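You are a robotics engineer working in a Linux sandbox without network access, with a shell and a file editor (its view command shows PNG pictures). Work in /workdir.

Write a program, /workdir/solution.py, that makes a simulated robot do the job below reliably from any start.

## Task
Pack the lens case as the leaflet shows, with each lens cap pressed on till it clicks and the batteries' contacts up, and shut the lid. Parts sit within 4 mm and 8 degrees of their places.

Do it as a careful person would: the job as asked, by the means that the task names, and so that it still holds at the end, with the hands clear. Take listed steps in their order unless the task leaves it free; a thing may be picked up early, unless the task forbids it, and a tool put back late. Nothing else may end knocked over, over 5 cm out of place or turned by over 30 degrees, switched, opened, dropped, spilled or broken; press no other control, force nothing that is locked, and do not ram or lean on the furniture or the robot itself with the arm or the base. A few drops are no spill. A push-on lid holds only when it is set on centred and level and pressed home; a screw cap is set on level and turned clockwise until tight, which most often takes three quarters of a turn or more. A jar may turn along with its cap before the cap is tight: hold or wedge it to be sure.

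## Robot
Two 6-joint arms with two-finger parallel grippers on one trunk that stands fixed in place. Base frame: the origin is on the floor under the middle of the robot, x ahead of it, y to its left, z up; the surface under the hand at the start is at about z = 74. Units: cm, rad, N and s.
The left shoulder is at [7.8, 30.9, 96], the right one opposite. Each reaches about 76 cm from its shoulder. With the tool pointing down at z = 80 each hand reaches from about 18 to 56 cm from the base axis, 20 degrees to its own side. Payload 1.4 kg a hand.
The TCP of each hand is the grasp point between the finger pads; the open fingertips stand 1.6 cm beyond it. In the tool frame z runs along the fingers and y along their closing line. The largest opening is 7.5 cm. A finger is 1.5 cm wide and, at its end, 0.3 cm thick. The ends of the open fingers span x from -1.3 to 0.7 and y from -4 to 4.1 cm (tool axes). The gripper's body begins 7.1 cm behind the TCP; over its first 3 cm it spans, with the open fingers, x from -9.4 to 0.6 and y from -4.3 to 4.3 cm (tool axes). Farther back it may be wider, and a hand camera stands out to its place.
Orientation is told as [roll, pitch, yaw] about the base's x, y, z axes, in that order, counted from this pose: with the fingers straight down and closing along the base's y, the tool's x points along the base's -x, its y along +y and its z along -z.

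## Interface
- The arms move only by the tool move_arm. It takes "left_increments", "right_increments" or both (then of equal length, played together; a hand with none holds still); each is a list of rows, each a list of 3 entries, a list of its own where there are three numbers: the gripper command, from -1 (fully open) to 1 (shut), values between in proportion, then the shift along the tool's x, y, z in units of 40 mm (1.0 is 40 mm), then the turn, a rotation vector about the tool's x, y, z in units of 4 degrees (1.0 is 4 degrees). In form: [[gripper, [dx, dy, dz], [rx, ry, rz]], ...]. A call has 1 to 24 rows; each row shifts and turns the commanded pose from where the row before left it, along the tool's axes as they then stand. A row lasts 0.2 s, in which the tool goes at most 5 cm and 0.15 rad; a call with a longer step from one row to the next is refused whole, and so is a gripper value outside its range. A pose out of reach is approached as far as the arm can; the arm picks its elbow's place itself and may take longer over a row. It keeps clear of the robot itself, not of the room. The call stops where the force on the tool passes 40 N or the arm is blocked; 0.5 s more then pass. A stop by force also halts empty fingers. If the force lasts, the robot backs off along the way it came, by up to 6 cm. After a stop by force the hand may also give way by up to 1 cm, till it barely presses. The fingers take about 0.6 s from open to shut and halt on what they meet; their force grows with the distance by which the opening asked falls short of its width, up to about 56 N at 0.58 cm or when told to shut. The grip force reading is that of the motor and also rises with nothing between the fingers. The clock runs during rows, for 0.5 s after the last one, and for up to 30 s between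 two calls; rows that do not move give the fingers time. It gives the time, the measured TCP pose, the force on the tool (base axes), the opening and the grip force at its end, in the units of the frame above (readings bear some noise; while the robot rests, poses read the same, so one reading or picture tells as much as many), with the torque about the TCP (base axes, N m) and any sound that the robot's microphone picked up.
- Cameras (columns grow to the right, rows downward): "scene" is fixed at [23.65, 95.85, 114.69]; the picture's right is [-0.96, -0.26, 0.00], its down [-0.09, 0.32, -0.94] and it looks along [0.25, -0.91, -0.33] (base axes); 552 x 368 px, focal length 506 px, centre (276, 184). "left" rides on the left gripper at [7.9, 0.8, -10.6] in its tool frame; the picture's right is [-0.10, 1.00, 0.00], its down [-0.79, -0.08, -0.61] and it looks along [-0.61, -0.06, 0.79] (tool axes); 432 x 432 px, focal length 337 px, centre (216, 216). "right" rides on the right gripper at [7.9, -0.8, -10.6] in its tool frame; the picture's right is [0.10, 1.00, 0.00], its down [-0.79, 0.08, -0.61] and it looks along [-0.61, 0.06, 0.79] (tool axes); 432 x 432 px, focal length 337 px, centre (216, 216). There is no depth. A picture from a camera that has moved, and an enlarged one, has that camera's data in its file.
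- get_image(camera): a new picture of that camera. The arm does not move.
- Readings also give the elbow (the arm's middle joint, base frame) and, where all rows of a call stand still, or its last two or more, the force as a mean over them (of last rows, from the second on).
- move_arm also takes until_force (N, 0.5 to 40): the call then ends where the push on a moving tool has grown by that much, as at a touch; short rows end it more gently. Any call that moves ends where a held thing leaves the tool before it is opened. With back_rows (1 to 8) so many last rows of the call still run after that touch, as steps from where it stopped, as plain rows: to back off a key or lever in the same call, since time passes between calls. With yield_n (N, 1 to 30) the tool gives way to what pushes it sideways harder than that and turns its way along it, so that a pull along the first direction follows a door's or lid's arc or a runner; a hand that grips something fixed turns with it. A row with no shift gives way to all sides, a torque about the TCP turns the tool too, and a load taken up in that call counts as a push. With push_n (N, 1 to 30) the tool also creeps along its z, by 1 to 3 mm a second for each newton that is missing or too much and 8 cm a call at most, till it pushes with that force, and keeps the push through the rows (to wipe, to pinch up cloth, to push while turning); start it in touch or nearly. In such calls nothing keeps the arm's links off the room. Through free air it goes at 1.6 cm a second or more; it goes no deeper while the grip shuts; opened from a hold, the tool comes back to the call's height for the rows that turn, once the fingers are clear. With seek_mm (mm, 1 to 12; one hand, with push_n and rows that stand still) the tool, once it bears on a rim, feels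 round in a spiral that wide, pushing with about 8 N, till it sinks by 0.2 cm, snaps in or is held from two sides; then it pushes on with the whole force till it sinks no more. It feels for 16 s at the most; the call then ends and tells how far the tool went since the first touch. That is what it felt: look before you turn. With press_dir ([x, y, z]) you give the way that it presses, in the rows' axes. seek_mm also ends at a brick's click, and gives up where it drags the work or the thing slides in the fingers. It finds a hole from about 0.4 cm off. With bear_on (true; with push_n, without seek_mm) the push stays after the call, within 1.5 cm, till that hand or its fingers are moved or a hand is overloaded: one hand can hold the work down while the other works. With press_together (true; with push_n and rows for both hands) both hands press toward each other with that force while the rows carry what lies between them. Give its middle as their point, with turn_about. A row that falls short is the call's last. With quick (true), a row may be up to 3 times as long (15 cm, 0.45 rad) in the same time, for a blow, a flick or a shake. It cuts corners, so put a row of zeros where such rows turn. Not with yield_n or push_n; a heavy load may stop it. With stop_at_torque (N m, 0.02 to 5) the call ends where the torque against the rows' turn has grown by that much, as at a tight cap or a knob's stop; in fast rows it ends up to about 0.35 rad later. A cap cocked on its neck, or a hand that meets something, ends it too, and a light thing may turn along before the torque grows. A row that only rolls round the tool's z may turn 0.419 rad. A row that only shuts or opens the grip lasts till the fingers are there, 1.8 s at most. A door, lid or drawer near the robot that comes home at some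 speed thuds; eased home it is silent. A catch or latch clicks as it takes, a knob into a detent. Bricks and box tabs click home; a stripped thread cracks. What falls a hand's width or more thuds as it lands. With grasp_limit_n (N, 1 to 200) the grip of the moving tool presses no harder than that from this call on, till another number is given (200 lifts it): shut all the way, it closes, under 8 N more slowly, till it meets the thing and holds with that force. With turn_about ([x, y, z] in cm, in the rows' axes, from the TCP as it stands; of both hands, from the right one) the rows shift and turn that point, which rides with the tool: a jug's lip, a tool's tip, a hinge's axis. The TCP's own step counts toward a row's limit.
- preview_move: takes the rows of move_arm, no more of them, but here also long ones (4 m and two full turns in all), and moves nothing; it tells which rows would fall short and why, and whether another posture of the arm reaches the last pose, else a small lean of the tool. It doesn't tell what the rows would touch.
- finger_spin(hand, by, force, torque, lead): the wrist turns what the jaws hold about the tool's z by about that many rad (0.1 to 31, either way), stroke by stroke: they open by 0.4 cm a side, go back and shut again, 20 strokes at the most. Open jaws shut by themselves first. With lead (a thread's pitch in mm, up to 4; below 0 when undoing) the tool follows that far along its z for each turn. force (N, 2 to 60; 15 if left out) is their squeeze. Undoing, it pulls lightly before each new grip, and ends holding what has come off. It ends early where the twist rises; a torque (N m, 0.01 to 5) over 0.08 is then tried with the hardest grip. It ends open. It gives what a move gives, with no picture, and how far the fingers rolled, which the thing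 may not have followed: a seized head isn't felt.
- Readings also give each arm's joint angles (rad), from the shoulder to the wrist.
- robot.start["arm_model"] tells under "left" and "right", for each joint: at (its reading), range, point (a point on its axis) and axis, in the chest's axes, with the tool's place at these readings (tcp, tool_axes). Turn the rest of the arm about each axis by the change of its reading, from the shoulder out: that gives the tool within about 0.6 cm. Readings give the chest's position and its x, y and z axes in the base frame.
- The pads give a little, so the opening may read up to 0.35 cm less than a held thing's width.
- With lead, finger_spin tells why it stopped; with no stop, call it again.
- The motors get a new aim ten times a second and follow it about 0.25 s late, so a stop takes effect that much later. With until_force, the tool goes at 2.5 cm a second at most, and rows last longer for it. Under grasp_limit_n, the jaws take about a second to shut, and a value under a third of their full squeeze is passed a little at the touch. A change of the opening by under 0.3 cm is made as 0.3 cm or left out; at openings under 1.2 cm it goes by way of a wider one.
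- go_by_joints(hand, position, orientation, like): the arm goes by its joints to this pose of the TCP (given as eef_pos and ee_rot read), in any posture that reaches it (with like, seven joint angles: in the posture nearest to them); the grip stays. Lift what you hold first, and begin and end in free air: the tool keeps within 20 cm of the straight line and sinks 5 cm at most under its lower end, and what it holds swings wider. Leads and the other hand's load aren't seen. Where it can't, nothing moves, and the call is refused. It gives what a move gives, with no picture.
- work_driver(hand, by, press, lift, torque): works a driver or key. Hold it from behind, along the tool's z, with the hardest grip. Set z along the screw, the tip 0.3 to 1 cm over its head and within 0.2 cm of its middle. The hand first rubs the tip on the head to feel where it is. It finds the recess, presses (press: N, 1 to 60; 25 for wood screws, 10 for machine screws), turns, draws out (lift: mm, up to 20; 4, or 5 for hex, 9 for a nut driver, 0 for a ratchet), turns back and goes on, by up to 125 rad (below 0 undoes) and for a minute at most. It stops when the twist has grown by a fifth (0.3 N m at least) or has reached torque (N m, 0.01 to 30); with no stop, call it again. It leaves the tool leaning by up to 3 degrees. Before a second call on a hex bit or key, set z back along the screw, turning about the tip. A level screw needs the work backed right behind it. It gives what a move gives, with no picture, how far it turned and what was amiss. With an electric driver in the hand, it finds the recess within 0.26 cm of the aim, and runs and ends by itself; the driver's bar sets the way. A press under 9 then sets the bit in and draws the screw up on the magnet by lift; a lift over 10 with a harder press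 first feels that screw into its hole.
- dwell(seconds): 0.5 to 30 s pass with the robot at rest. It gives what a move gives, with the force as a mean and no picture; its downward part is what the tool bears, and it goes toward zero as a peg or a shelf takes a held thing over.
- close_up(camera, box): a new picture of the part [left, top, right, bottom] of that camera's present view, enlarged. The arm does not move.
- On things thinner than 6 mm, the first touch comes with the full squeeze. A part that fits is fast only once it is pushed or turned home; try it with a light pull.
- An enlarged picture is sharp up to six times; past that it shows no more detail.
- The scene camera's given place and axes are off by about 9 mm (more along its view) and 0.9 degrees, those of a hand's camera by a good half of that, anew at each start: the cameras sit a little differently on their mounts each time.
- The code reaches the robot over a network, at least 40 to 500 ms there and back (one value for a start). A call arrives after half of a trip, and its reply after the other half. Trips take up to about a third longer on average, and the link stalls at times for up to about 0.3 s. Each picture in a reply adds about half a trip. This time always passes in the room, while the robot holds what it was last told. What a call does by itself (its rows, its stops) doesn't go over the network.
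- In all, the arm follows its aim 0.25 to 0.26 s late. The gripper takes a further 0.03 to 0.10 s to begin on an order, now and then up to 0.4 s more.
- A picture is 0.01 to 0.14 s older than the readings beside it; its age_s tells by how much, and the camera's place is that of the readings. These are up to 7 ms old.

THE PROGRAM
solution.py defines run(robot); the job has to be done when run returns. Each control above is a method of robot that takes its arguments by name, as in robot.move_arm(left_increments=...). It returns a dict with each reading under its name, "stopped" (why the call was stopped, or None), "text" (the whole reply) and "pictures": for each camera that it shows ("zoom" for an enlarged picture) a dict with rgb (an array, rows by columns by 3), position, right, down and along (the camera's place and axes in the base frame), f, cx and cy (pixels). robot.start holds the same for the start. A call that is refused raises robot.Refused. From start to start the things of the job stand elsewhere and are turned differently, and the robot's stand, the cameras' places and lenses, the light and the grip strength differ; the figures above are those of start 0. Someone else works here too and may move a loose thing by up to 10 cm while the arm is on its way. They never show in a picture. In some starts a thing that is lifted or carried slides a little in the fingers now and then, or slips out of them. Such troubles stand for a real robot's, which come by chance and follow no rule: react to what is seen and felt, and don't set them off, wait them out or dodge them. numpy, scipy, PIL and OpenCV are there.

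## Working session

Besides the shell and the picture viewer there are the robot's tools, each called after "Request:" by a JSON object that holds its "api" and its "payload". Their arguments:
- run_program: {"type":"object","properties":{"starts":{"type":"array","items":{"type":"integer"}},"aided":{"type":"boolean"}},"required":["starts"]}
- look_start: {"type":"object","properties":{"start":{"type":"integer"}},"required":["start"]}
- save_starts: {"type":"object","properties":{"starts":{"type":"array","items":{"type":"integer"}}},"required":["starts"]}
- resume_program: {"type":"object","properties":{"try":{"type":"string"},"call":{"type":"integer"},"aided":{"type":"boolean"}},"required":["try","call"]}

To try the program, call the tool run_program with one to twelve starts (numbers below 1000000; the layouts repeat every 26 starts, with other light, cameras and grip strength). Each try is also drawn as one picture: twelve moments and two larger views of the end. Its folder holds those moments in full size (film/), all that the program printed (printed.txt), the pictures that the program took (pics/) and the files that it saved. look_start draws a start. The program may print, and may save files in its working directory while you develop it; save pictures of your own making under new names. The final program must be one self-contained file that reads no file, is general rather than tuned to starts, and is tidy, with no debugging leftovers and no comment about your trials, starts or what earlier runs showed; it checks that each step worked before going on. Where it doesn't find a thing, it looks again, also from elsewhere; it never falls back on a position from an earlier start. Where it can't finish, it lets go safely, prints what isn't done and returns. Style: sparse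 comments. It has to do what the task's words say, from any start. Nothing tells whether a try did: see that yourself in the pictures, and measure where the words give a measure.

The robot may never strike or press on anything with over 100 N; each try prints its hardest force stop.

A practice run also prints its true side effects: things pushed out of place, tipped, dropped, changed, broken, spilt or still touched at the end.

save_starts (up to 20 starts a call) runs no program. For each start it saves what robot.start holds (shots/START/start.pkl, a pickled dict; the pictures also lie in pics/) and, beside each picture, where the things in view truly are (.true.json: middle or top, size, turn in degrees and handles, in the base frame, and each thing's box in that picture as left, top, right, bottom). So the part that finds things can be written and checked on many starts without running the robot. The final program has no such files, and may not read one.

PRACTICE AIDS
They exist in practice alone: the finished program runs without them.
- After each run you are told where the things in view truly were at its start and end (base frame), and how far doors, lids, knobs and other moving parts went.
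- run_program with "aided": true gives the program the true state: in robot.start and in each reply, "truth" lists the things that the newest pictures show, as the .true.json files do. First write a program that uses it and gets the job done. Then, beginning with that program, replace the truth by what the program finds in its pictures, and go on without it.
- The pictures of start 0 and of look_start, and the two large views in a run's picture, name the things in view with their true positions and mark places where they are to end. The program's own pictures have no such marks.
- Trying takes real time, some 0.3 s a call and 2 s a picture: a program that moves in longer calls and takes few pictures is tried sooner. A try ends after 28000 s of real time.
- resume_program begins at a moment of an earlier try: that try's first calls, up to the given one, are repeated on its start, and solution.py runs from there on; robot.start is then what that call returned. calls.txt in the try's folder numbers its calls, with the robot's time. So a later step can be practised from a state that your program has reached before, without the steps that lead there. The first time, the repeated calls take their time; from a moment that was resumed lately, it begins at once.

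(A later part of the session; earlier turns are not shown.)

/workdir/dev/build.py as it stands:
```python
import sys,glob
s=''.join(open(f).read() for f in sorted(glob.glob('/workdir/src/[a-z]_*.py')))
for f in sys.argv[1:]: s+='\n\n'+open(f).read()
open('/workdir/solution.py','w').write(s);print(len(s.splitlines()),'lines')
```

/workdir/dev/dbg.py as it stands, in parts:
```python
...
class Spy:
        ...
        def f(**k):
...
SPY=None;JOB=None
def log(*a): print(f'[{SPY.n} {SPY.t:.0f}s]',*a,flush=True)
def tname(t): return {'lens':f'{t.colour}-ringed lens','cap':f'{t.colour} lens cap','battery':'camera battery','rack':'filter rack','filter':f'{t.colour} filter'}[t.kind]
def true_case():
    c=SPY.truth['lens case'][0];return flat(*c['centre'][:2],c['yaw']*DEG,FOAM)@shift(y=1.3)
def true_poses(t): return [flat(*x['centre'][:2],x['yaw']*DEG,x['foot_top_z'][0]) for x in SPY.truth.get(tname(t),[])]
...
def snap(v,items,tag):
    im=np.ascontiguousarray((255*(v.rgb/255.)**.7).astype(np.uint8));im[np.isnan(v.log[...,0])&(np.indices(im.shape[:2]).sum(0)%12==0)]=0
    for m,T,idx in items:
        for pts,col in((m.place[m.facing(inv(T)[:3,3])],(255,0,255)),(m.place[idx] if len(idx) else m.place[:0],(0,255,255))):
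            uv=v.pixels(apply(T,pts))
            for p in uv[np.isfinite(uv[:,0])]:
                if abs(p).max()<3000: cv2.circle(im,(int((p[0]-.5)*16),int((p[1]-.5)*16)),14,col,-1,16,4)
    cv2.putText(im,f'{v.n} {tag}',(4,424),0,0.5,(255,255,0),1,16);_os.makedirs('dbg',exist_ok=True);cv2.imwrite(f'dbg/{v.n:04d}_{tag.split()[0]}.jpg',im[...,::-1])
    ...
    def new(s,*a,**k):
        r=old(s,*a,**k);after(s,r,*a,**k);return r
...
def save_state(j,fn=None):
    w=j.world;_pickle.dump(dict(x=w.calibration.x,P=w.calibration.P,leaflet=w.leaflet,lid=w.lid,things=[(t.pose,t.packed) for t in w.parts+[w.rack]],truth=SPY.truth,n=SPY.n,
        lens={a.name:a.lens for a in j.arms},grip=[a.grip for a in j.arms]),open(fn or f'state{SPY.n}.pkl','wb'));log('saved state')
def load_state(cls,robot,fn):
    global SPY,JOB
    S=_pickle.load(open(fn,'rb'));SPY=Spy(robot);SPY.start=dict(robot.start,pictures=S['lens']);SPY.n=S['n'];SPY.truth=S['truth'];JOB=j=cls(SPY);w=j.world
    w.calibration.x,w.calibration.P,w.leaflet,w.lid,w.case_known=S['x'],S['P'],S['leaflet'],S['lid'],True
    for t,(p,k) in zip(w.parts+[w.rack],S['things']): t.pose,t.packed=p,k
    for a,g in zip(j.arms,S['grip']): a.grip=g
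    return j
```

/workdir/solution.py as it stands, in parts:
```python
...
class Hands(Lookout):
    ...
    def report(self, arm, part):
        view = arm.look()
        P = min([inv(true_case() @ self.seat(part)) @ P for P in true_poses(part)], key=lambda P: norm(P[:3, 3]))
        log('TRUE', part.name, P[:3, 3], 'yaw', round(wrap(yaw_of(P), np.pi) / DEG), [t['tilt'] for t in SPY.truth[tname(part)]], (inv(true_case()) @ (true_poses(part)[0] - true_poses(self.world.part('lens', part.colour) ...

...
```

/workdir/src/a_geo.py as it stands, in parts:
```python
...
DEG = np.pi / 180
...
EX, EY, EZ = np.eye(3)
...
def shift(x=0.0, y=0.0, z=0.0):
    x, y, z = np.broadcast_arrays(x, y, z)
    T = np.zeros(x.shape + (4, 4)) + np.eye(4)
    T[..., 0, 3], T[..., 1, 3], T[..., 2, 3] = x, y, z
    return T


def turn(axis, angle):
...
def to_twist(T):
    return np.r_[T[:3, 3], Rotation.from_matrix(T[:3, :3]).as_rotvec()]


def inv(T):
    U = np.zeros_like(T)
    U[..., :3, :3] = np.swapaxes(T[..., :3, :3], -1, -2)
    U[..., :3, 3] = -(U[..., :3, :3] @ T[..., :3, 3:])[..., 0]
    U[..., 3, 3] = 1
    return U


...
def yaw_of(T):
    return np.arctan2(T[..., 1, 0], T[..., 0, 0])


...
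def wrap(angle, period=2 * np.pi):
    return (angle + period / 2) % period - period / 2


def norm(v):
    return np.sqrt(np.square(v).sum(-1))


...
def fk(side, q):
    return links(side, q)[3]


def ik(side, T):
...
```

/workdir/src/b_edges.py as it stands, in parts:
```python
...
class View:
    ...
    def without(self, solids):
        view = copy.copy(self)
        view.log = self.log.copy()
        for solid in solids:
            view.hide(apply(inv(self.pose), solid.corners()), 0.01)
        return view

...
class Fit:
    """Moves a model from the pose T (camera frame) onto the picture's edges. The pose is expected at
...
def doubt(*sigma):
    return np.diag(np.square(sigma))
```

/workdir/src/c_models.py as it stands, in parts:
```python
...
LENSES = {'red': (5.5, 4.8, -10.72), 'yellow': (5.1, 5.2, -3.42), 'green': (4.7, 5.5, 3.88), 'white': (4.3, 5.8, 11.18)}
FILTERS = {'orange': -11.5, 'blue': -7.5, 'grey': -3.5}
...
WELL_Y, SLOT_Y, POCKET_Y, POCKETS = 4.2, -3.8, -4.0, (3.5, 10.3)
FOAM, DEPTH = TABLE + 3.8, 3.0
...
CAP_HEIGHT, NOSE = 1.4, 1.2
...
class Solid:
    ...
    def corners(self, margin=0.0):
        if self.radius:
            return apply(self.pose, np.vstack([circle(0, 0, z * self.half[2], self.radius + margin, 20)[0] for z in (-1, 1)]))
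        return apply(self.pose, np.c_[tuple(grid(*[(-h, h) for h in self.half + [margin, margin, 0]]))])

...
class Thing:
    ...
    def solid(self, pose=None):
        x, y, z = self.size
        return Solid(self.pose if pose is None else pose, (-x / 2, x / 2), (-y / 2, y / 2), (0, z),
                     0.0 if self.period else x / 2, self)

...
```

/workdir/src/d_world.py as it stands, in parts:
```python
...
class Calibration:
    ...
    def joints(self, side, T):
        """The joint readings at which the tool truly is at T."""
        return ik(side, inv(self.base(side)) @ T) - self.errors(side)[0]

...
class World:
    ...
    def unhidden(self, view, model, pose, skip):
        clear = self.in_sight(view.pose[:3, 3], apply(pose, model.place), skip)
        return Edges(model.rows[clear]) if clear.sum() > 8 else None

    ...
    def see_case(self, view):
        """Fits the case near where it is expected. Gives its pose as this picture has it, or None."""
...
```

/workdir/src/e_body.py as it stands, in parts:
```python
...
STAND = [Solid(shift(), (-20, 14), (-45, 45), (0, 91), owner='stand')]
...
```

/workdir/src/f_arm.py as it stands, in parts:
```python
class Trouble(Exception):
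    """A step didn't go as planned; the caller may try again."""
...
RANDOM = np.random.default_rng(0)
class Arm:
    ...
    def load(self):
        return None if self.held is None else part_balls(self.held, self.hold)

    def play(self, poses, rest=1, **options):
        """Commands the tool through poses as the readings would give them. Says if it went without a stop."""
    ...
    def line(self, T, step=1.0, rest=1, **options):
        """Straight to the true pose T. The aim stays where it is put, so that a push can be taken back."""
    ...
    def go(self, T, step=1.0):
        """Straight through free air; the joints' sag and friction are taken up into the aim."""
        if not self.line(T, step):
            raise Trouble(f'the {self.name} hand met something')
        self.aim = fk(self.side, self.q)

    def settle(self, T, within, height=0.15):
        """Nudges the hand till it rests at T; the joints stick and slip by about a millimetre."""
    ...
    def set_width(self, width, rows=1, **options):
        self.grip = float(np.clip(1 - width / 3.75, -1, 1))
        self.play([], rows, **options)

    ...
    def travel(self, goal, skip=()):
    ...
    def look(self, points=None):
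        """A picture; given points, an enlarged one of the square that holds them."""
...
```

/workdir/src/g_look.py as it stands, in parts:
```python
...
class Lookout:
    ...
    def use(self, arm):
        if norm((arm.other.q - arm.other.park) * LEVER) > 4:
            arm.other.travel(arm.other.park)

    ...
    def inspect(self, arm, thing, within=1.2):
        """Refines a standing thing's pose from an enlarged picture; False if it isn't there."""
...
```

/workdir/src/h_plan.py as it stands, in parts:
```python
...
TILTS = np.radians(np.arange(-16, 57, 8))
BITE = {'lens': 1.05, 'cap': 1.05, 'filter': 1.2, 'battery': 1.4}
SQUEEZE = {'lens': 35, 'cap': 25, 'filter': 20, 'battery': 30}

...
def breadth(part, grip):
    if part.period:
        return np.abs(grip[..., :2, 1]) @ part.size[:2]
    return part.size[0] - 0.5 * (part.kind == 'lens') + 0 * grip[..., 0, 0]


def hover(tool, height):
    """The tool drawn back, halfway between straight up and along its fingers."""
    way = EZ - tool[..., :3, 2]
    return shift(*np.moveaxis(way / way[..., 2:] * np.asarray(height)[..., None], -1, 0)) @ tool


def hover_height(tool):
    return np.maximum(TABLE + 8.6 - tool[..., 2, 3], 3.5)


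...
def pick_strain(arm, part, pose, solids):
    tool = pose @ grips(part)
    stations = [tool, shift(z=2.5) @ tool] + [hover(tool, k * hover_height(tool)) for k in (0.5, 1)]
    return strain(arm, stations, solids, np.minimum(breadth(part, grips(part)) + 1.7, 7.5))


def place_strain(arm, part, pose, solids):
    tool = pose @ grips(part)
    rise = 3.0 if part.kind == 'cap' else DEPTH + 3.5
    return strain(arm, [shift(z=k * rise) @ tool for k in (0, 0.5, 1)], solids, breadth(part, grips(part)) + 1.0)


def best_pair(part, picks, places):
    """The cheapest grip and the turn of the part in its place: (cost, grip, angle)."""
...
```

```bash
cd /workdir && cat > src/i_hands.py <<'E'


# Taking things and putting them in.

class Hands(Lookout):
    def seat(self, part):
        """Where the part is to end, in the case's frame."""
        if part.kind == 'battery':
            return shift(POCKETS[[p for p in self.world.parts if p.kind == 'battery'].index(part)], POCKET_Y, -DEPTH)
        if part.kind == 'filter':
            return shift(FILTERS[part.colour], SLOT_Y, -DEPTH)
        _, height, x = LENSES[part.colour]
        return shift(x, WELL_Y, (height - NOSE) * (part.kind == 'cap') - DEPTH)

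    def pick(self, arm, part, grip):
        self.use(arm)
        across = breadth(part, grip)
        arm.set_width(min(across + 1.7, 7.5), grasp_limit_n=SQUEEZE[part.kind])
        tool = part.pose @ grip
        arm.travel(arm.joints(hover(tool, hover_height(tool))))
        if not self.inspect(arm, part):
            raise Trouble(f'the {part.name} is not where it was')
        tool = part.pose @ grip
        arm.go(hover(tool, BITE[part.kind] + 0.5))
        arm.settle(hover(tool, BITE[part.kind] + 0.5), 0.25, 0.4)
        arm.go(tool, 0.6)
        arm.settle(tool, 0.15, 0.12)
        arm.set_width(0, 6)
        if abs(arm.width - across + 0.15) > 0.4:
            raise Trouble(f'the grip on the {part.name} failed')
        arm.held, arm.hold = part, inv(arm.tool) @ part.pose
        arm.go(shift(z=2.5) @ arm.tool, 0.5)
        self.check_hold(arm)

    def check_hold(self, arm, view=None):
        part = arm.held
        view = view or self.view(arm, part.solid(arm.tool @ arm.hold).corners(0.6))
        R = np.kron(np.eye(2), arm.hold[:3, :3])
        spread = R.T @ doubt(0.2, 0.15, 0.2, 0.02, 0.04, 0.03) @ R
        fit = Fit(view, part.model, inv(arm.mount) @ arm.hold, (0.4, 0.25, 0.12, 0.06), spread)
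        arm.hold = arm.mount @ fit.pose
        part.pose = arm.tool @ arm.hold
        return fit

    def tool_for(self, arm, pose, turned):
        """The tool's pose that puts the held part at pose; a round part may be turned to suit the hand."""
        tool = pose @ inv(arm.hold)
        error = wrap(yaw_of(turned @ turn(2, np.pi / 2)) - yaw_of(tool @ turn(2, np.pi / 2)))
        return pose @ turn(2, error - wrap(error, arm.held.period) if arm.held.period else error) @ inv(arm.hold)

    def sight(self, arm, part):
        """The place of the held part, as the hand's camera has it from here."""
        world = self.world
        part.pose = arm.tool @ arm.hold
        view = self.view(arm).without([part.solid()])
        case = world.see_case(view)
        case = world.case if case is None else case
        if part.kind != 'cap':
            self.check_hold(arm)
            return case @ self.seat(part)
        lens = world.part('lens', part.colour)
        lens.pose = case @ self.seat(lens)
        view = self.view(arm, np.vstack([part.solid().corners(0.4), DEPTH * EZ + lens.solid().corners(0.3)[:20]]))
        self.check_hold(arm, view)
        view = view.without([part.solid()])
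        model = world.unhidden(view, lens.model, lens.pose, (lens, part))
        fit = Fit(view, model, inv(view.pose) @ lens.pose, (0.35, 0.2, 0.1, 0.06), doubt(0.15, 0.15, 0.04, 0.003, 0.003, 0.001))
        return fit.world @ shift(z=lens.size[2] - NOSE)

    def insert(self, arm, part, planned):
        world = self.world
        depth = NOSE if part.kind == 'cap' else DEPTH
        goal = world.case @ self.seat(part)
        target = lambda up: shift(z=up) @ self.tool_for(arm, goal, planned)
        height = lambda: (inv(goal) @ arm.tool @ arm.hold)[2, 3]
        arm.travel(arm.joints(target(3.0 if part.kind == 'cap' else DEPTH + 3.5)))
        goal = self.sight(arm, part)
        for attempt in range(4):
            arm.go(target(depth + 0.9))
            arm.settle(target(depth + 0.9), 0.2, 0.3)
            goal = self.sight(arm, part) @ STRESS(part, attempt)
            arm.go(target(depth + 0.4), 0.3)
            arm.settle(target(depth + 0.4), 0.1, 0.2)
            self.report(arm, part, goal)
            if part.kind == 'cap':
                arm.play([], 3, push_n=20, seek_mm=4, press_dir=(-arm.tool[2, :3]).tolist())
                home = 'snap' in arm.text
            else:
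                arm.line(target(depth - 1.8), 0.25)
                self.report(arm, part, goal)
                if height() < depth - 0.6:
                    arm.line(target(-0.7), 0.3)
                home = height() < 0.5
            self.report(arm, part, goal)
            if home:
                break
            arm.line(target(depth + 0.9), 0.5)
            arm.aim = fk(arm.side, arm.q)
        if part.kind != 'cap':
            arm.line(target(height() - 0.2), 0.5)
        arm.set_width(arm.width + 1.0, 2)
        arm.held, part.pose, part.packed = None, world.case @ self.seat(part), True
        arm.go(shift(z=4) @ arm.tool)
        self.report(arm, part, goal)

    def direct(self, part):
        world, options = self.world, []
        solids = world.solids((part, world.part('lens', part.colour) if part.kind == 'cap' else None)) + STAND
        for arm in self.arms:
            goal = world.case @ self.seat(part)
            cost, grip, angle = best_pair(part, pick_strain(arm, part, part.pose, solids), place_strain(arm, part, goal, solids))
            options.append((cost, arm, grip, goal @ turn(2, angle) @ grip))
        return min(options, key=lambda option: option[0])
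E
sed -i "s/BITE = {'lens': 1.05, 'cap': 1.05/BITE = {'lens': 1.05, 'cap': 1.15/; s/SQUEEZE = {'lens': 35, 'cap': 25/SQUEEZE = {'lens': 35, 'cap': 50/" src/h_plan.py
cat >> dev/dbg.py <<'E'
STRESS=lambda part,attempt: shift()
def _report(s,arm,part,goal):
    arm.look();P=min([inv(true_case()@s.seat(part))@P for P in true_poses(part)],key=lambda P:norm(P[:3,3]))
    log('  est',(inv(goal)@arm.tool@arm.hold)[:3,3],'TRUE',P[:3,3],'yaw',round(wrap(yaw_of(P),np.pi)/DEG),[t['tilt'] for t in SPY.truth[tname(part)]],'F',arm.force)
Hands.report=_report
_ch=Hands.check_hold
def _check(s,arm,view=None):
    old=arm.hold;view=view or s.view(arm,arm.held.solid(arm.tool@arm.hold).corners(0.6));r=_ch(s,arm,view);f=view.last;new=arm.hold
    snap(view,[(f.model,f.pose,f.index)],f'hold s{f.support:.2f} n{f.count}')
    top=shift(z=arm.held.size[2]-0.5) if arm.held else shift()
    log(f'hold s{f.support:.2f} n{f.count} w{arm.width} top',(new@top)[:3,3],'turn',to_twist(new@inv(old))[3:]/DEG);return r
Hands.check_hold=_check
E
cat > dev/x4.py <<'E'
def STRESS(part,attempt):
    return shift(*{'red':(0,0.3),'yellow':(0.3,0),'green':(0,-0.3)}.get(part.colour,(0,0))) if attempt==0 else shift()
def run(robot):
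    j=load_state(Hands,robot,'/workdir/runs/017_start22/state195.pkl');w=j.world
    try:
        for k in range(14):
            p=w.parts[k]
            if p.packed or p.kind=='cap' and not w.part('lens',p.colour).packed: continue
            cost,arm,grip,planned=j.direct(p);log('PLAN',p.name,round(cost,2),arm.name,np.degrees(np.arccos(-grip[2,2])).round(),breadth(p,grip))
            if cost>99: continue
            j.pick(arm,p,grip);j.insert(arm,p,planned);save_state(j)
    except Exception: _tb.print_exc()
E
python dev/build.py dev/dbg.py dev/x4.py
```

```text
1452 lines
```

Request:
{"api": "resume_program", "payload": {"try": "017_start22", "call": 195, "aided": true}}

```text
start 22: the program ran to its end; ended at 814 s after 323 calls; force stops 0; side effects: none; picture: runs/019_start22/film.png
truly, at the start (base frame, cm): lens case middle [38.1, 0.0, 75.9], turned -90.0 degrees; red-ringed lens middle [30.7, 25.0, 76.4], turned -84.0 degrees; yellow-ringed lens middle [50.8, 41.0, 76.6], turned 71.0 degrees; green-ringed lens middle [35.1, 42.7, 76.7], turned -130.0 degrees; white-ringed lens middle [30.1, 34.7, 76.9], turned -120.0 degrees; orange filter middle [47.4, 24.5, 77.1], turned -111.0 degrees; blue filter middle [50.4, 32.4, 77.1], turned -111.0 degrees; grey filter middle [48.9, 28.5, 77.1], turned -111.0 degrees; camera battery middle [58.7, -30.3, 76.6], turned 54.0 degrees; camera battery middle [46.2, -25.8, 76.6], turned -128.0 degrees; red lens cap middle [27.2, -23.6, 74.7], turned -163.0 degrees; yellow lens cap middle [53.9, -21.9, 74.7], turned 44.0 degrees; green lens cap middle [35.4, -23.4, 74.7], turned 60.0 degrees; lens case lid middle [54.0, -0.1, 85.5], turned to 108.0 degrees (shut 0.0, open 108.0);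 filter rack middle [48.9, 28.5, 75.0], turned -111.0 degrees
truly, at the end (base frame, cm): lens case middle [38.1, 0.0, 75.9], turned -90.0 degrees; red-ringed lens middle [43.7, 10.8, 77.2], turned -156.0 degrees; yellow-ringed lens middle [43.6, 3.3, 77.4], turned -44.0 degrees; green-ringed lens middle [43.6, -4.1, 77.5], turned 140.0 degrees; white-ringed lens middle [43.6, -11.3, 77.7], turned 114.0 degrees; orange filter middle [35.7, 11.4, 77.3], turned -90.0 degrees; blue filter middle [35.7, 7.5, 77.3], turned -90.0 degrees; grey filter middle [35.6, 3.4, 77.3], turned -89.0 degrees; camera battery middle [35.5, -10.3, 77.4], turned 89.0 degrees; camera battery middle [35.3, -3.4, 77.4], turned -90.0 degrees; red lens cap middle [43.7, 10.8, 79.3], turned -116.0 degrees; yellow lens cap middle [43.6, 3.3, 79.6], turned 170.0 degrees; green lens cap middle [43.6, -4.1, 79.9], turned 113.0 degrees; lens case lid middle [54.0, -0.1, 85.5], turned to 108.0 degrees (shut 0.0, open 108.0); filter rack middle [48.9, 28.3, 75.0], turned -111.0 degrees
truly, parts that move: lens case lid turns from 0 (shut) to 108 (open) degrees: 108 at the start, 108 to 108 on the way, 108 at the end
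TRUE [0.  0.1 0. ] yaw 0 [1] F [-3.4  2.2  5. ]
[428 684s]   est [-0.09 -0.16  3.56] TRUE [0.  0.1 0. ] yaw 0 [0] F [-0.8  0.3 -1.5]
[428 684s] saved state
[428 684s] PLAN grey filter 1.24 left 0.0 0.8000000000000009
[431 689s] refit rack m0.93 s0.96 moved [-0.02 -0.06  0.01]
[436 698s] hold s0.88 n46 w0.72 top [-0.04  0.13  0.6 ] turn [ 0.74 -0.65  0.71]
[440 706s] hold s0.73 n38 w0.72 top [-0.08  0.03  0.61] turn [-0.81  0.63  0.32]
[443 708s] hold s0.85 n44 w0.72 top [-0.05 -0.05  0.59] turn [-0.34 -0.46  0.51]
[448 714s]   est [-0.   -0.05  3.24] TRUE [ 0.1 -0.1  3. ] yaw 1 [1] F [-0.1 -0.3 -1.7]
[450 717s]   est [0.02 0.02 2.28] TRUE [-0.   0.   2.2] yaw 1 [1] F [-2.   1.4  2.9]
[452 719s]   est [-0.    0.03  0.09] TRUE [-0.  0.  0.] yaw 1 [1] F [ 0.7 -0.2  3.5]
[456 724s]   est [-0.16 -0.08  3.59] TRUE [0.1 0.  0. ] yaw 1 [0] F [ 0.2 -0.3 -0.5]
[456 724s] saved state
[456 724s] PLAN battery 1.26 right 0.0 3.8000000000000003
[460 733s] refit battery m0.80 s0.91 moved [ 0.12 -0.04 -0.03]
[466 742s] hold s0.95 n55 w3.75 top [0.08 0.02 0.47] turn [ 0.2   0.04 -0.02]
[469 748s] hold s0.97 n56 w3.75 top [0.15 0.01 0.41] turn [-0.01  2.34  0.12]
[472 750s] hold s1.00 n58 w3.75 top [0.05 0.02 0.51] turn [-0.03 -2.1  -0.05]
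[480 758s]   est [0.14 0.   3.33] TRUE [ 0.1 -0.1  3.3] yaw 0 [0, 1] F [ 1.2  0.2 -1.5]
[482 761s]   est [-0.08  0.02  1.7 ] TRUE [-0.1 -0.1  1.7] yaw 0 [0, 1] F [0.8 1.1 0.4]
[484 764s]   est [-0.06  0.09  0.01] TRUE [-0.1 -0.1  0. ] yaw 0 [0, 1] F [-0.8  0.2  2.9]
[488 769s]   est [ 0.01 -0.13  3.83] TRUE [-0.1 -0.1  0. ] yaw 0 [0, 0] F [-1.   0.1 -1.5]
[488 769s] saved state
[488 769s] PLAN battery 1.65 right 16.0 3.8000000000000003
[491 777s] refit battery m0.72 s0.92 moved [ 0.16 -0.19  0.12]
[500 789s] hold s0.85 n50 w3.75 top [0.08 0.01 0.81] turn [-0.12 -0.88 -0.3 ]
[503 796s] hold s0.97 n56 w3.75 top [0.05 0.01 0.85] turn [-0.09  0.41  0.32]
[507 799s] hold s0.93 n54 w3.75 top [0.08 0.01 0.81] turn [ 0.01  0.69 -0.28]
[510 802s]   est [ 0.08 -0.    3.29] TRUE [ 0.  -0.1  3.2] yaw 0 [0, 0] F [-2.4  0.1 -0.1]
[512 805s]   est [-0.02  0.04  1.4 ] TRUE [0.  0.  1.3] yaw 0 [0, 0] F [-0.3 -0.1  1.4]
[514 808s]   est [-0.02  0.05  0.09] TRUE [0. 0. 0.] yaw -1 [0, 0] F [-2.  -1.   5.4]
[518 813s]   est [ 0.03 -0.05  3.79] TRUE [0.  0.1 0. ] yaw -1 [0, 0] F [ 0.   0.9 -1.7]
[518 813s] saved state
Traceback (most recent call last):
  File "solution.py", line 1447, in run
    p=w.parts[k]
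      ~~~~~~~^^^
IndexError: list index out of range
```

```bash
cd /workdir && cut -c1-150 runs/019_start22/printed.txt | grep -v "saved state" | head -75
```

```text
[195 0s] PLAN white lens 2.19 left 24.0 3.8
[198 320s] refit white lens m0.71 s0.81 moved [0.22 0.05 0.11]
[205 330s] hold s0.87 n80 w3.6 top [0.16 0.03 1.2 ] turn [ 0.37 -2.41 -0.37]
[209 338s] hold s0.82 n75 w3.6 top [0.19 0.04 1.13] turn [-0.16  0.85  0.15]
[213 342s] hold s0.81 n74 w3.6 top [0.21 0.04 1.1 ] turn [ 0.38  0.35 -0.37]
[216 345s]   est [ 0.08 -0.09  3.54] TRUE [0.32 0.   3.3 ] yaw 24 [1] F [-1.1  1.  -1.9]
[218 348s]   est [0.07 0.03 2.56] TRUE [0.32 0.   2.4 ] yaw 24 [1] F [ 0.9 -1.5  3.3]
[219 348s]   est [0.07 0.03 2.56] TRUE [0.32 0.   2.4 ] yaw 24 [1] F [ 0.9 -1.5  3.3]
[223 352s] hold s0.80 n73 w3.6 top [0.23 0.04 1.07] turn [-0.2   0.32  0.17]
[226 356s]   est [-0.09 -0.04  3.36] TRUE [0.32 0.   3.1 ] yaw 24 [1] F [-1.3  2.5 -1.9]
[228 359s]   est [ 0.01 -0.01  2.6 ] TRUE [0.32 0.   2.4 ] yaw 24 [1] F [0.5 0.5 4.5]
[229 359s]   est [ 0.01 -0.01  2.6 ] TRUE [0.32 0.   2.4 ] yaw 24 [1] F [0.5 0.5 4.5]
[235 364s] hold s0.79 n72 w3.6 top [0.23 0.04 1.06] turn [ 0.45 -0.15 -0.46]
[243 373s]   est [0.05 0.01 3.34] TRUE [0.22 0.2  3.  ] yaw 24 [1] F [ 5.1 -5.9 -0.1]
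[245 376s]   est [-0.1  -0.21  1.24] TRUE [0.12 0.   0.9 ] yaw 24 [1] F [ 1.1 -1.6 -1.5]
[247 379s]   est [-0.02 -0.15  0.24] TRUE [0.22 0.   0.  ] yaw 24 [1] F [-0.3  0.1  2.5]
[251 384s]   est [0.4  0.11 4.62] TRUE [0.12 0.   0.  ] yaw 24 [0] F [-0.5  0.1 -1.8]
[251 384s] PLAN red cap 2.09 left 24.0 5.5
[254 388s] refit red cap m1.00 s1.00 moved [-0.01 -0.11 -0.04]
[263 401s] hold s1.00 n49 w5.4 top [-0.04  0.02  1.14] turn [-0.24 -0.69  0.24]
[266 406s] hold s0.96 n47 w5.4 top [0.02 0.02 1.01] turn [-0.03 -0.41  0.03]
[269 409s] hold s0.90 n44 w5.4 top [-0.    0.04  1.06] turn [ 0.19 -0.5  -0.18]
[271 411s]   est [ 0.02 -0.01  1.46] TRUE [0.22 0.4  1.3 ] yaw -2 [2] F [ 0.6 -0.6  0.5]
[272 419s] STOP stopped in row 3 (left hand): it sank and bears again, or is held from two sides; the commanded pose is now the measured one
[273 419s]   est [-0.08 -0.28  0.53] TRUE [0.12 0.2  0.2 ] yaw -3 [5] F [ 1.9 -0.7  1.4]
[277 423s] hold s0.84 n41 w5.4 top [-0.01  0.04  1.07] turn [ 0.02  1.8  -0.02]
[280 426s]   est [-0.06  0.    1.68] TRUE [-0.08  0.2   1.5 ] yaw -2 [2] F [ 4.5 -3.3 -0.3]
[281 437s] STOP stopped in row 3 (left hand): it sank and bears again, or is held from two sides; the commanded pose is now the measured one
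[282 437s]   est [-0.1   0.44  0.65] TRUE [ 0.02  0.4  -0.1 ] yaw -3 [15] F [ 0.6 -0.6  0.8]
[286 440s] hold s0.35 n14 w5.4 top [-0.22  0.06  0.91] turn [ 0.22  2.45 -0.22]
[300 455s]   est [0.13 0.17 1.57] TRUE [0.12 0.1  0.7 ] yaw -2 [12] F [ 3.2 -1.3 -0.4]
[302 474s]   est [0.03 0.29 0.3 ] TRUE [ 0.22  0.1  -0.1 ] yaw -2 [5] F [-2.9 -0.4 11.8]
[314 486s] hold s0.33 n16 w5.4 top [-0.16  0.02  0.9 ] turn [ 0.28 -0.44 -0.32]
[322 494s]   est [-0.    0.06  1.43] TRUE [0.02 0.1  0.4 ] yaw -2 [11] F [ 5.3 -2.5 -0.6]
[324 513s]   est [-0.28  0.25  0.44] TRUE [ 0.02  0.1  -0.1 ] yaw -3 [6] F [-5.2  0.6 11.8]
[328 518s]   est [-3.14 -5.64  0.2 ] TRUE [-0.08  0.1   0.2 ] yaw -26 [0] F [-1.8 -0.6  0.7]
[328 518s] PLAN yellow cap 2.04 right 8.0 5.1
[332 527s] refit yellow cap m0.97 s1.00 moved [0.08 0.05 0.2 ]
[337 535s] hold s0.95 n42 w4.98 top [-0.1   0.02  0.87] turn [-0.72  0.79  0.22]
[341 545s] hold s0.57 n25 w4.98 top [-0.06  0.03  0.81] turn [-0.04 -1.41  0.03]
[347 550s] hold s0.57 n24 w4.98 top [-0.09  0.01  0.85] turn [ 0.25 -0.55 -0.07]
[349 553s]   est [-0.09  0.02  1.76] TRUE [ 0.22 -0.1   1.5 ] yaw 80 [1] F [-1.3 -1.1 -0.6]
[350 562s] TEXT heard: snap
[350 562s] STOP stopped in row 3 (right hand): it sank and bears again, or is held from two sides; the commanded pose is now the measured one
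[351 562s]   est [-0.21  0.04  0.39] TRUE [0.12 0.   0.2 ] yaw 80 [1] F [ 0.4  1.5 -0.8]
[354 566s]   est [-0.4   0.27  3.7 ] TRUE [0.12 0.   0.1 ] yaw 80 [0] F [ 1.1  1.6 -0.2]
[354 566s] PLAN green cap 0.94 right 0.0 4.7
[357 571s] refit green cap m0.87 s0.92 moved [ 0.1   0.   -0.02]
[363 580s] hold s0.76 n31 w4.56 top [-0.03  0.02  0.81] turn [ 0.33 -0.29 -0.  ]
[367 588s] hold s0.56 n23 w4.56 top [-0.08  0.04  0.96] turn [-0.07  0.04  0.01]
[370 591s] hold s0.65 n28 w4.56 top [-0.1   0.03  0.97] turn [-0.16 -1.04  0.01]
[372 593s]   est [0.06 0.01 1.54] TRUE [ 0.42 -0.2   1.5 ] yaw 23 [1] F [ 0.7 -0.5  0. ]
[373 601s] TEXT heard: snap
[373 601s] STOP stopped in row 3 (right hand): it sank and bears again, or is held from two sides; the commanded pose is now the measured one
[374 601s]   est [-0.07  0.24  0.16] TRUE [ 0.12 -0.1   0.1 ] yaw 23 [2] F [ 2.4  0.8 -0.7]
[377 604s]   est [-0.06  0.11  3.26] TRUE [0.22 0.   0.1 ] yaw 23 [0] F [ 0.6 -0.1 -0.8]
[377 604s] PLAN white cap inf right 16.0 4.3
[377 604s] PLAN orange filter 1.21 left 8.0 0.8000000000000009
[381 617s] refit rack m0.53 s0.65 moved [-0.2  -0.66  0.14]
[386 626s] hold s0.86 n44 w0.72 top [0.09 0.04 0.8 ] turn [-0.15  0.27  0.75]
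[389 631s] hold s0.98 n50 w0.72 top [ 0.11 -0.02  0.74] turn [-0.99 -0.06  0.28]
[394 635s] hold s0.98 n50 w0.72 top [ 0.12 -0.01  0.72] turn [ 0.24  0.13 -0.18]
[396 638s]   est [-0.02  0.01  3.46] TRUE [-0.1  0.1  3.3] yaw 1 [1] F [-1.5  0.8  0.1]
[398 641s]   est [0.05 0.07 1.23] TRUE [0.1 0.1 1.1] yaw 0 [1] F [ 0.1 -0.2  0.5]
[400 643s]   est [0.1  0.09 0.1 ] TRUE [0.1 0.1 0. ] yaw 1 [1] F [0.6 0.  5.9]
[404 648s]   est [0.52 0.06 3.16] TRUE [0.1 0.1 0. ] yaw 0 [0] F [ 0.1 -0.1 -0.7]
[404 648s] PLAN blue filter 1.24 left 0.0 0.8000000000000009
[407 654s] refit rack m0.73 s0.95 moved [0.11 0.49 0.14]
[412 663s] hold s0.90 n47 w0.75 top [-0.01  0.03  0.51] turn [-0.18 -0.42  0.18]
[415 668s] hold s1.00 n52 w0.75 top [-0.08  0.02  0.5 ] turn [0.35 1.1  0.  ]
[418 671s] hold s0.98 n51 w0.75 top [-0.07  0.02  0.48] turn [0.06 0.06 0.33]
[420 673s]   est [-0.03  0.09  3.4 ] TRUE [0.  0.1 3.2] yaw 0 [1] F [-0.1 -0.3  0.6]
[422 676s]   est [-0.05  0.04  1.21] TRUE [-0.1  0.   1. ] yaw 0 [1] F [ 2.6 -1.6 -0.3]
[424 679s]   est [-0.13  0.15  0.09] TRUE [0.  0.1 0. ] yaw 0 [1] F [-3.4  2.2  5. ]
[428 684s]   est [-0.09 -0.16  3.56] TRUE [0.  0.1 0. ] yaw 0 [0] F [-0.8  0.3 -1.5]
```

```bash
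cd /workdir && grep -A1 -E "^(27[0-9]|28[0-1]|30[1-4]|32[2-7]) " runs/019_start22/trace.txt | sed -E 's/t: .*left_eef_pos/pos/' | cut -c1-210 | grep -v '^--'; python - <<'E'
import cv2,numpy as np,glob
F=[glob.glob(f'/workdir/runs/019_start22/dbg/{n:04d}_hold*')[0] for n in (205,213,277,286,347,370,394,472)]
I=[cv2.imread(f) for f in F];cv2.imwrite('/workdir/view/a.png',np.vstack([np.hstack(I[:4]),np.hstack(I[4:])]))
E
```

```text
270 410.9 left 3 at [43.46 10.72 81.83] off [-0.01 -0.03 -0.14] F [ 0.6 -0.6  0.5] w 5.4 {}
272 419.2 left 3 at [43.23 10.84 80.91] off [-0.23  0.12 -0.92] F [ 1.9 -0.7  1.4] w 5.4 {'push_n': 20, 'seek_mm': 4, 'press_dir': [0.3840197023048419, -0.006254719132550324, 0.9233037131574168]}
    pos: [43.36, 10.4, 80.9] | left_ee_rot: [-0.024, -0.381, -0.033] | left_ft_force: [1.9, -0.7, 1.4] | left_mean force: [-4.1, 0.75, 9.6] | left_ft_torque: [0.02, 0.1, 0.03] | left_gripper_width: 5.4 | left_f
274 421.4 left 5 at [43.31 10.83 81.6 ] off [-0.17  0.08 -0.86] F [-4.5  3.3 -0.8] w 5.4 {}
275 422.6 left 2 at [43.57 10.69 82.45] off [ 0.1  -0.05 -0.02] F [ 1.1 -1.  -2.3] w 5.4 {}
278 425.0 left 4 at [43.29 10.94 81.97] off [0.15 0.19 0.  ] F [ 2.4 -1.2 -0.2] w 5.4 {}
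279 425.9 left 1 at [43.14 10.8  82.04] off [-0.04  0.    0.08] F [ 4.5 -3.3 -0.3] w 5.4 {}
281 437.2 left 3 at [43.56 10.83 81.  ] off [ 0.41  0.02 -1.04] F [ 0.6 -0.6  0.8] w 5.4 {'push_n': 20, 'seek_mm': 4, 'press_dir': [0.4154222345444849, -0.00425351456034438, 0.909618752368239]}
    pos: [43.69, 10.38, 81.02] | left_ee_rot: [-0.005, -0.443, -0.019] | left_ft_force: [0.6, -0.6, 0.8] | left_mean force: [-3.46, 1.53, 11.29] | left_ft_torque: [0.05, 0.02, -0.01] | left_gripper_width: 5.4 |
301 473.5 left 3 at [42.93 10.77 80.26] off [-0.12  0.17 -1.29] F [-2.9 -0.4 11.8] w 5.4 {'push_n': 20, 'seek_mm': 4, 'press_dir': [0.46398014664068754, 0.002098667647723723, 0.8858431120223209]}
    pos: [43.02, 10.32, 80.38] | left_ee_rot: [-0.079, -0.616, 0.03] | left_ft_force: [-2.9, -0.4, 11.8] | left_mean force: [-1.05, 0.79, 10.04] | left_ft_torque: [0.19, -0.23, 0.01] | left_gripper_width: 5.4 |
303 475.2 left 3 at [42.84 10.82 80.37] off [-0.07  0.1  -1.72] F [-1.6  0.7  6.5] w 5.4 {}
304 476.6 left 3 at [42.91 10.92 80.79] off [ 0.04  0.19 -1.38] F [ 1.9 -1.8  3.8] w 5.4 {}
305 477.9 left 3 at [42.72 10.79 81.17] off [-0.14  0.06 -1.  ] F [ 4.4 -1.4 -1.2] w 5.4 {}
323 512.8 left 3 at [42.82 11.11 80.29] off [ 0.05  0.35 -0.99] F [-5.2  0.6 11.8] w 5.4 {'push_n': 20, 'seek_mm': 4, 'press_dir': [0.4588008980115617, -0.005784366960117138, 0.8885202738726088]}
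    pos: [42.93, 10.66, 80.37] | left_ee_rot: [-0.058, -0.556, -0.005] | left_ft_force: [-5.2, 0.6, 11.8] | left_mean force: [-0.01, -0.26, 10.06] | left_ft_torque: [0.01, -0.36, 0.03] | left_gripper_width: 5.4
325 514.5 left 3 at [42.72 11.11 80.39] off [-0.01  0.36 -1.57] F [-0.5 -1.4  7.3] w 5.4 {}
326 515.8 left 2 at [41.39 11.7  79.38] off [-1.34  0.58 -1.03] F [-0.6 -0.7  6.6] w 6.39 {}
327 517.6 left 5 at [37.38 13.82 80.17] off [-4.03  2.08 -3.29] F [-1.8 -0.6  0.7] w 6.39 {}
329 522.0 left 16 at [ 19.38  42.86 105.6 ] off [ 0.28  0.41 -0.05] F [ 0.2  0.  -0.3] w 6.39 {}
```

View /workdir/view/a.png

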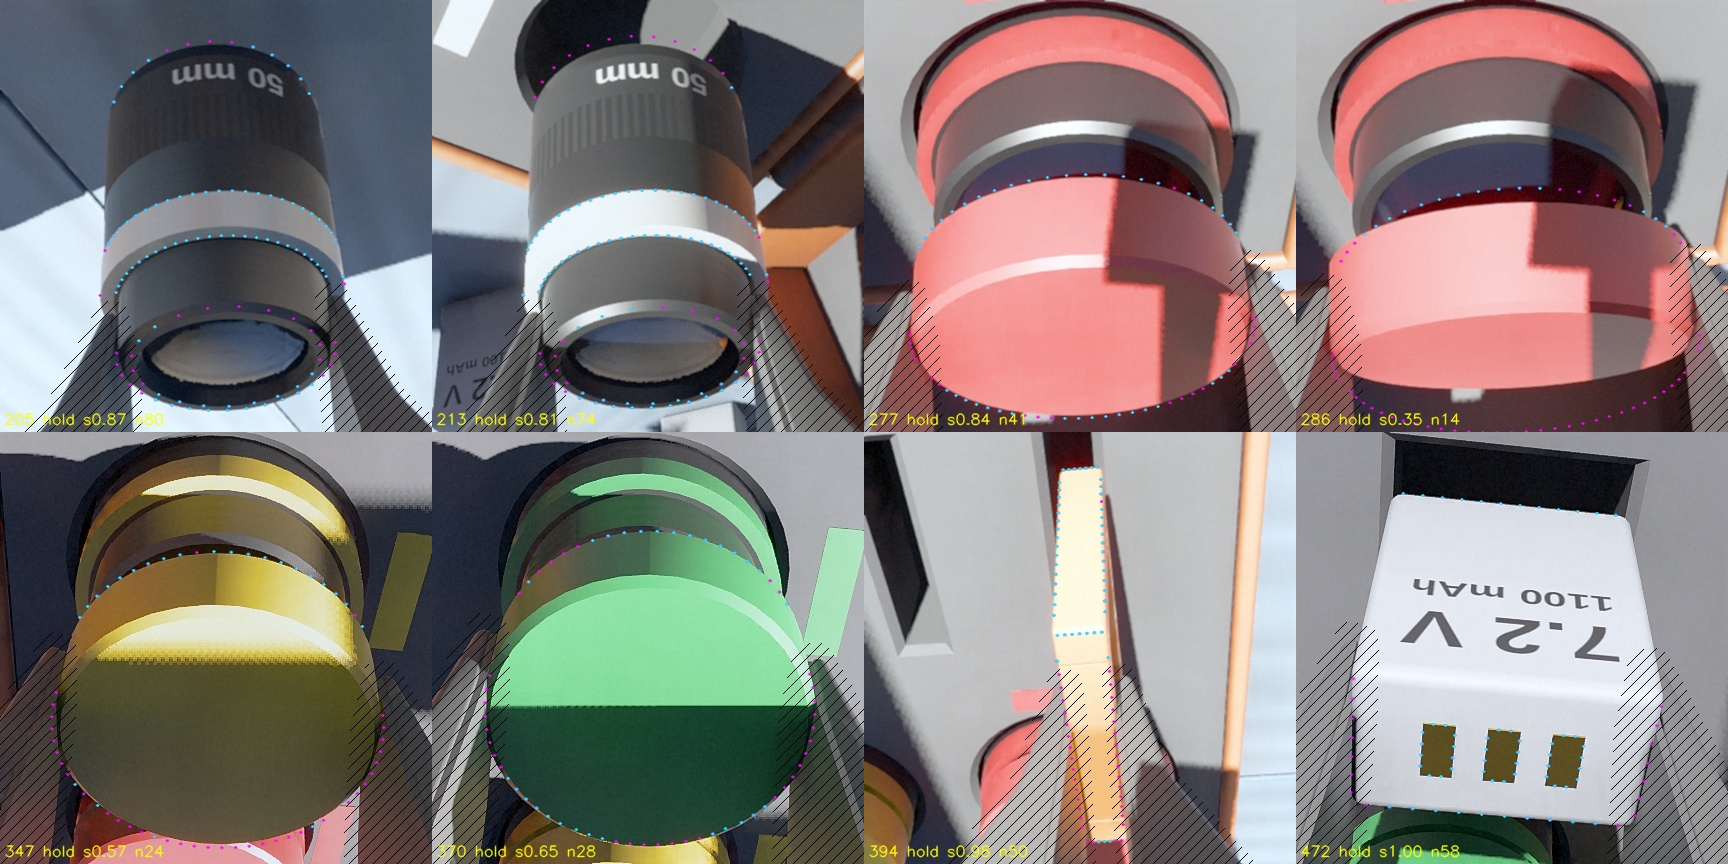

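```bash
cd /workdir && cat > dev/x3.py <<'E'
def run(robot):
    global SPY,JOB
    SPY=Spy(robot);JOB=j=Hands(SPY);D=[]
    for a in j.arms:
        a.go(shift(z=4)@a.tool,2)
        cmd=fk(a.side,a.q);a.aim=cmd
        for k in range(5):
            q0=np.array([RANDOM.uniform(-.2,.5)*a.side,RANDOM.uniform(0,0.5),RANDOM.uniform(1.1,1.5),RANDOM.uniform(0.8,1.3),RANDOM.uniform(-.4,.4),RANDOM.uniform(-1.2,1.2)])
            qa=ik(a.side,a.aim);n=int(np.abs(q0-qa).max()/0.06)+2
            a.play(fk(a.side,np.linspace(qa,q0,n)[1:]),2)
            for i in range(14):
                if i: a.play([fk(a.side,ik(a.side,a.aim)+RANDOM.normal(0,[.006,.006,.008,.015,.015,.02]))],2)
                D.append((a.side,k,ik(a.side,a.aim),a.q.copy(),np.array(SPY.last[a.name+'_mean force']),np.array(SPY.last[a.name+'_ft_torque']),a.force,SPY.last[a.name+'_joint angles']))
    _pickle.dump(D,open('D.pkl','wb'))
E
python dev/build.py dev/dbg.py dev/x3.py
```

```text
1454 lines
```

Request:
{"api": "run_program", "payload": {"starts": [22,12], "aided": true}}

```text
start 22: the program ran to its end; ended at 221 s after 143 calls; force stops 0; side effects: none; picture: runs/020_start22/film.png
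truly, at the start (base frame, cm): lens case middle [38.1, 0.0, 75.9], turned -90.0 degrees; red-ringed lens middle [30.7, 25.0, 76.4], turned -84.0 degrees; yellow-ringed lens middle [50.8, 41.0, 76.6], turned 71.0 degrees; green-ringed lens middle [35.1, 42.7, 76.7], turned -130.0 degrees; white-ringed lens middle [30.1, 34.7, 76.9], turned -120.0 degrees; orange filter middle [47.4, 24.5, 77.1], turned -111.0 degrees; blue filter middle [50.4, 32.4, 77.1], turned -111.0 degrees; grey filter middle [48.9, 28.5, 77.1], turned -111.0 degrees; camera battery middle [58.7, -30.3, 76.6], turned 54.0 degrees; camera battery middle [46.2, -25.8, 76.6], turned -128.0 degrees; red lens cap middle [27.2, -23.6, 74.7], turned -163.0 degrees; yellow lens cap middle [53.9, -21.9, 74.7], turned 44.0 degrees; green lens cap middle [35.4, -23.4, 74.7], turned 60.0 degrees; lens case lid middle [54.0, -0.1, 85.5], turned to 108.0 degrees (shut 0.0, open 108.0); filter rack middle [48.9, 28.5, 75.0], turned -111.0 degrees
truly, at the end (base frame, cm): lens case middle [38.1, 0.0, 75.9], turned -90.0 degrees; red-ringed lens middle [30.7, 25.0, 76.4], turned -84.0 degrees; yellow-ringed lens middle [50.8, 41.0, 76.6], turned 71.0 degrees; green-ringed lens middle [35.1, 42.7, 76.7], turned -130.0 degrees; white-ringed lens middle [30.1, 34.7, 76.9], turned -120.0 degrees; orange filter middle [47.4, 24.5, 77.1], turned -111.0 degrees; blue filter middle [50.4, 32.4, 77.1], turned -111.0 degrees; grey filter middle [48.9, 28.5, 77.1], turned -111.0 degrees; camera battery middle [58.7, -30.3, 76.6], turned 54.0 degrees; camera battery middle [46.2, -25.8, 76.6], turned -128.0 degrees; red lens cap middle [27.2, -23.6, 74.7], turned -163.0 degrees; yellow lens cap middle [53.9, -21.9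, 74.7], turned 44.0 degrees; green lens cap middle [35.4, -23.4, 74.7], turned 60.0 degrees; leaflet middle [71.6, 37.6, 87.3], turned -74.0 degrees; filter rack middle [48.9, 28.5, 75.0], turned -111.0 degrees
truly, parts that move: lens case lid turns from 0 (shut) to 108 (open) degrees: 108 at the start, 108 to 108 on the way, 108 at the end

start 12: the program ran to its end; ended at 210 s after 144 calls; force stops 0; side effects: none; picture: runs/020_start12/film.png
truly, at the start (base frame, cm): lens case middle [38.0, -3.2, 75.9], turned -92.0 degrees; red-ringed lens middle [32.3, 21.7, 76.4], turned 69.0 degrees; yellow-ringed lens middle [33.3, 32.2, 76.6], turned -139.0 degrees; white-ringed lens middle [48.5, 32.6, 76.9], turned 165.0 degrees; orange filter middle [49.0, 17.2, 77.1], turned -81.0 degrees; blue filter middle [47.6, 25.4, 77.1], turned -81.0 degrees; grey filter middle [48.3, 21.3, 77.1], turned -81.0 degrees; camera battery middle [28.9, -35.5, 76.6], turned 58.0 degrees; camera battery middle [38.3, -25.5, 76.6], turned 11.0 degrees; yellow lens cap middle [53.7, -23.1, 74.7], turned 16.0 degrees; green lens cap middle [40.4, -39.3, 74.7], turned 121.0 degrees; white lens cap middle [51.8, -40.9, 74.7], turned -28.0 degrees; filter rack middle [48.3, 21.3, 75.0], turned -81.0 degrees
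truly, at the end (base frame, cm): lens case middle [38.0, -3.2, 75.9], turned -92.0 degrees; red-ringed lens middle [32.3, 21.7, 76.4], turned 69.0 degrees; yellow-ringed lens middle [33.3, 32.2, 76.6], turned -139.0 degrees; white-ringed lens middle [48.5, 32.6, 76.9], turned 165.0 degrees; orange filter middle [49.0, 17.2, 77.1], turned -81.0 degrees; blue filter middle [47.6, 25.4, 77.1], turned -81.0 degrees; grey filter middle [48.3, 21.3, 77.1], turned -81.0 degrees; camera battery middle [28.9, -35.5, 76.6], turned 58.0 degrees; camera battery middle [38.3, -25.5, 76.6], turned 11.0 degrees; green lens cap middle [40.4, -39.3, 74.7], turned 121.0 degrees; white lens cap middle [51.8, -40.9, 74.7], turned -28.0 degrees; leaflet middle [68.5, 21.0, 87.3], turned -96.0 degrees; filter rack middle [48.3, 21.3, 75.0], turned -81.0 degrees
truly, parts that move: lens case lid turns from 0 (shut) to 108 (open) degrees: 108 at the start, 108 to 108 on the way, 108 at the end
```

```bash
cd /workdir && cat > dev/stiff.py <<'E'
from lib import *
def jac(side,q):
    T=fk(side,q);J=np.zeros((6,6))
    for k in range(6):
        U=fk(side,q+1e-5*np.eye(6)[k]);J[:3,k]=(U-T)[:3,3]/1e-5/100;J[3:,k]=Rotation.from_matrix(U[:3,:3]@T[:3,:3].T).as_rotvec()/1e-5
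    return J
import matplotlib
E
sed -i '/matplotlib/d' dev/stiff.py; cat >> dev/stiff.py <<'E'
for s in(22,12):
  D=pickle.load(open(f'/workdir/runs/020_start{s}/D.pkl','rb'))
  for side in(-1,1):
    d=[x for x in D if x[0]==side];g=np.array([x[1] for x in d])
    e=np.array([x[2]-x[3] for x in d]);tau=np.array([-jac(side,x[3]).T@np.r_[x[6],x[5]] for x in d])
    dm=lambda a:np.vstack([a[g==k]-a[g==k].mean(0) for k in range(5)])
    E,Tq=dm(e),dm(tau);K=(E*Tq).sum(0)/(E*E).sum(0)
    print(s,side,'K',K.round(1),'corr',((E*Tq).sum(0)/np.sqrt((E*E).sum(0)*(Tq*Tq).sum(0))).round(2))
    print('   e sd mrad',E.std(0)*1e3,'halfrange',np.mean([np.ptp(e[g==k],axis=0)/2 for k in range(5)],0)*1e3,'\n   mean e',e.mean(0)*1e3,'tau mean',tau.mean(0),'tau max',np.abs(tau).max(0))
    if s==22 and side==1:
        for j in (0,1,3): print(j,'cmd',np.array([x[2][j]-d[0][2][j] for x in d[:14]]).round(4)*1e3,'\n  q  ',np.array([x[3][j]-d[0][2][j] for x in d[:14]]).round(4)*1e3,'\n  tau',tau[:14,j].round(2))
E
cd dev && python stiff.py
```

```text
22 -1 K [ 18.8   9.9 -10.3  14.5  -2.2   3.1] corr [ 0.23  0.12 -0.12  0.22 -0.1   0.2 ]
   e sd mrad [3.005 4.408 6.706 6.071 4.245 3.766] halfrange [ 4.743  7.648 11.369 10.164  7.405  6.795] 
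   mean e [ 0.829  2.144 -7.524  2.327 -1.535  0.859] tau mean [ 0.046 -0.038 -0.053 -0.039 -0.018  0.014] tau max [0.544 0.989 2.363 1.939 0.219 0.28 ]
22 1 K [23.3  0.7 -1.5  7.1  4.5 -3.3] corr [ 0.17  0.01 -0.01  0.08  0.2  -0.18]
   e sd mrad [2.004 4.966 5.617 5.271 4.578 3.561] halfrange [3.662 8.682 9.335 9.848 7.84  6.161] 
   mean e [ 0.61  -3.998  1.724 -5.401  2.179 -1.678] tau mean [ 0.005 -0.13  -0.131 -0.057 -0.012 -0.009] tau max [0.833 1.212 1.896 1.416 0.293 0.21 ]
0 cmd [  0.   12.6  24.4  15.4  20.   23.4  21.3  13.5   8.7   7.5 -15.9 -20.1 -24.9 -26.1] 
  q   [ -2.1  10.9  20.8  15.6  20.   20.5  20.3  14.3   8.7   9.7 -17.2 -21.7 -25.9 -25.8] 
  tau [-0.25  0.08 -0.3   0.24  0.22  0.39  0.25 -0.12 -0.06 -0.01 -0.13 -0.25 -0.14 -0.59]
1 cmd [ 0.  -2.1 -7.5  0.7 12.7 12.6  7.6 -4.  -4.8  4.3  7.1  0.   0.9  4.8] 
  q   [ 2.   1.9  0.2  0.4  6.5 10.3  9.5  2.9 -0.5  0.3  4.4 11.   8.5 10.5] 
  tau [ 0.1  -0.07  0.24 -0.21  0.29 -0.16 -0.33 -0.25 -0.25  0.08  0.09 -0.59  0.41 -0.07]
3 cmd [  0.   -2.3   5.8  -2.3  16.9  23.3  40.9  58.1  52.9  74.  100.4  95.2  85.1  90.5] 
  q   [  7.2   2.4   4.   -1.9  14.5  24.6  40.6  55.3  53.3  76.2  98.3 110.3  91.5  93.7] 
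  tau [-0.11 -0.03  1.01 -0.33 -0.22 -0.61 -0.01  0.25  0.31  0.04 -0.15 -0.19  0.41  0.08]
12 -1 K [30.1 13.1 31.2 20.2 -0.9  7.2] corr [ 0.22  0.14  0.21  0.18 -0.04  0.34]
   e sd mrad [1.904 4.482 4.673 4.584 3.756 3.894] halfrange [3.424 7.656 7.454 8.1   5.975 6.207] 
   mean e [-1.187 -5.195  3.313 -3.429 -1.559 -1.963] tau mean [-0.002 -0.084 -0.113 -0.078 -0.002  0.008] tau max [0.705 1.501 2.941 2.244 0.24  0.347]
12 1 K [24.2 10.7  1.5  2.4  2.   1.8] corr [0.18 0.09 0.01 0.02 0.09 0.08]
   e sd mrad [2.093 3.817 4.687 4.685 4.212 3.287] halfrange [4.066 6.299 8.147 8.443 7.189 5.748] 
   mean e [ 0.859 -6.088 15.328 -9.154  1.488 -0.667] tau mean [ 0.031 -0.033  0.058  0.075 -0.018 -0.004] tau max [0.786 1.814 2.782 1.948 0.234 0.258]
```

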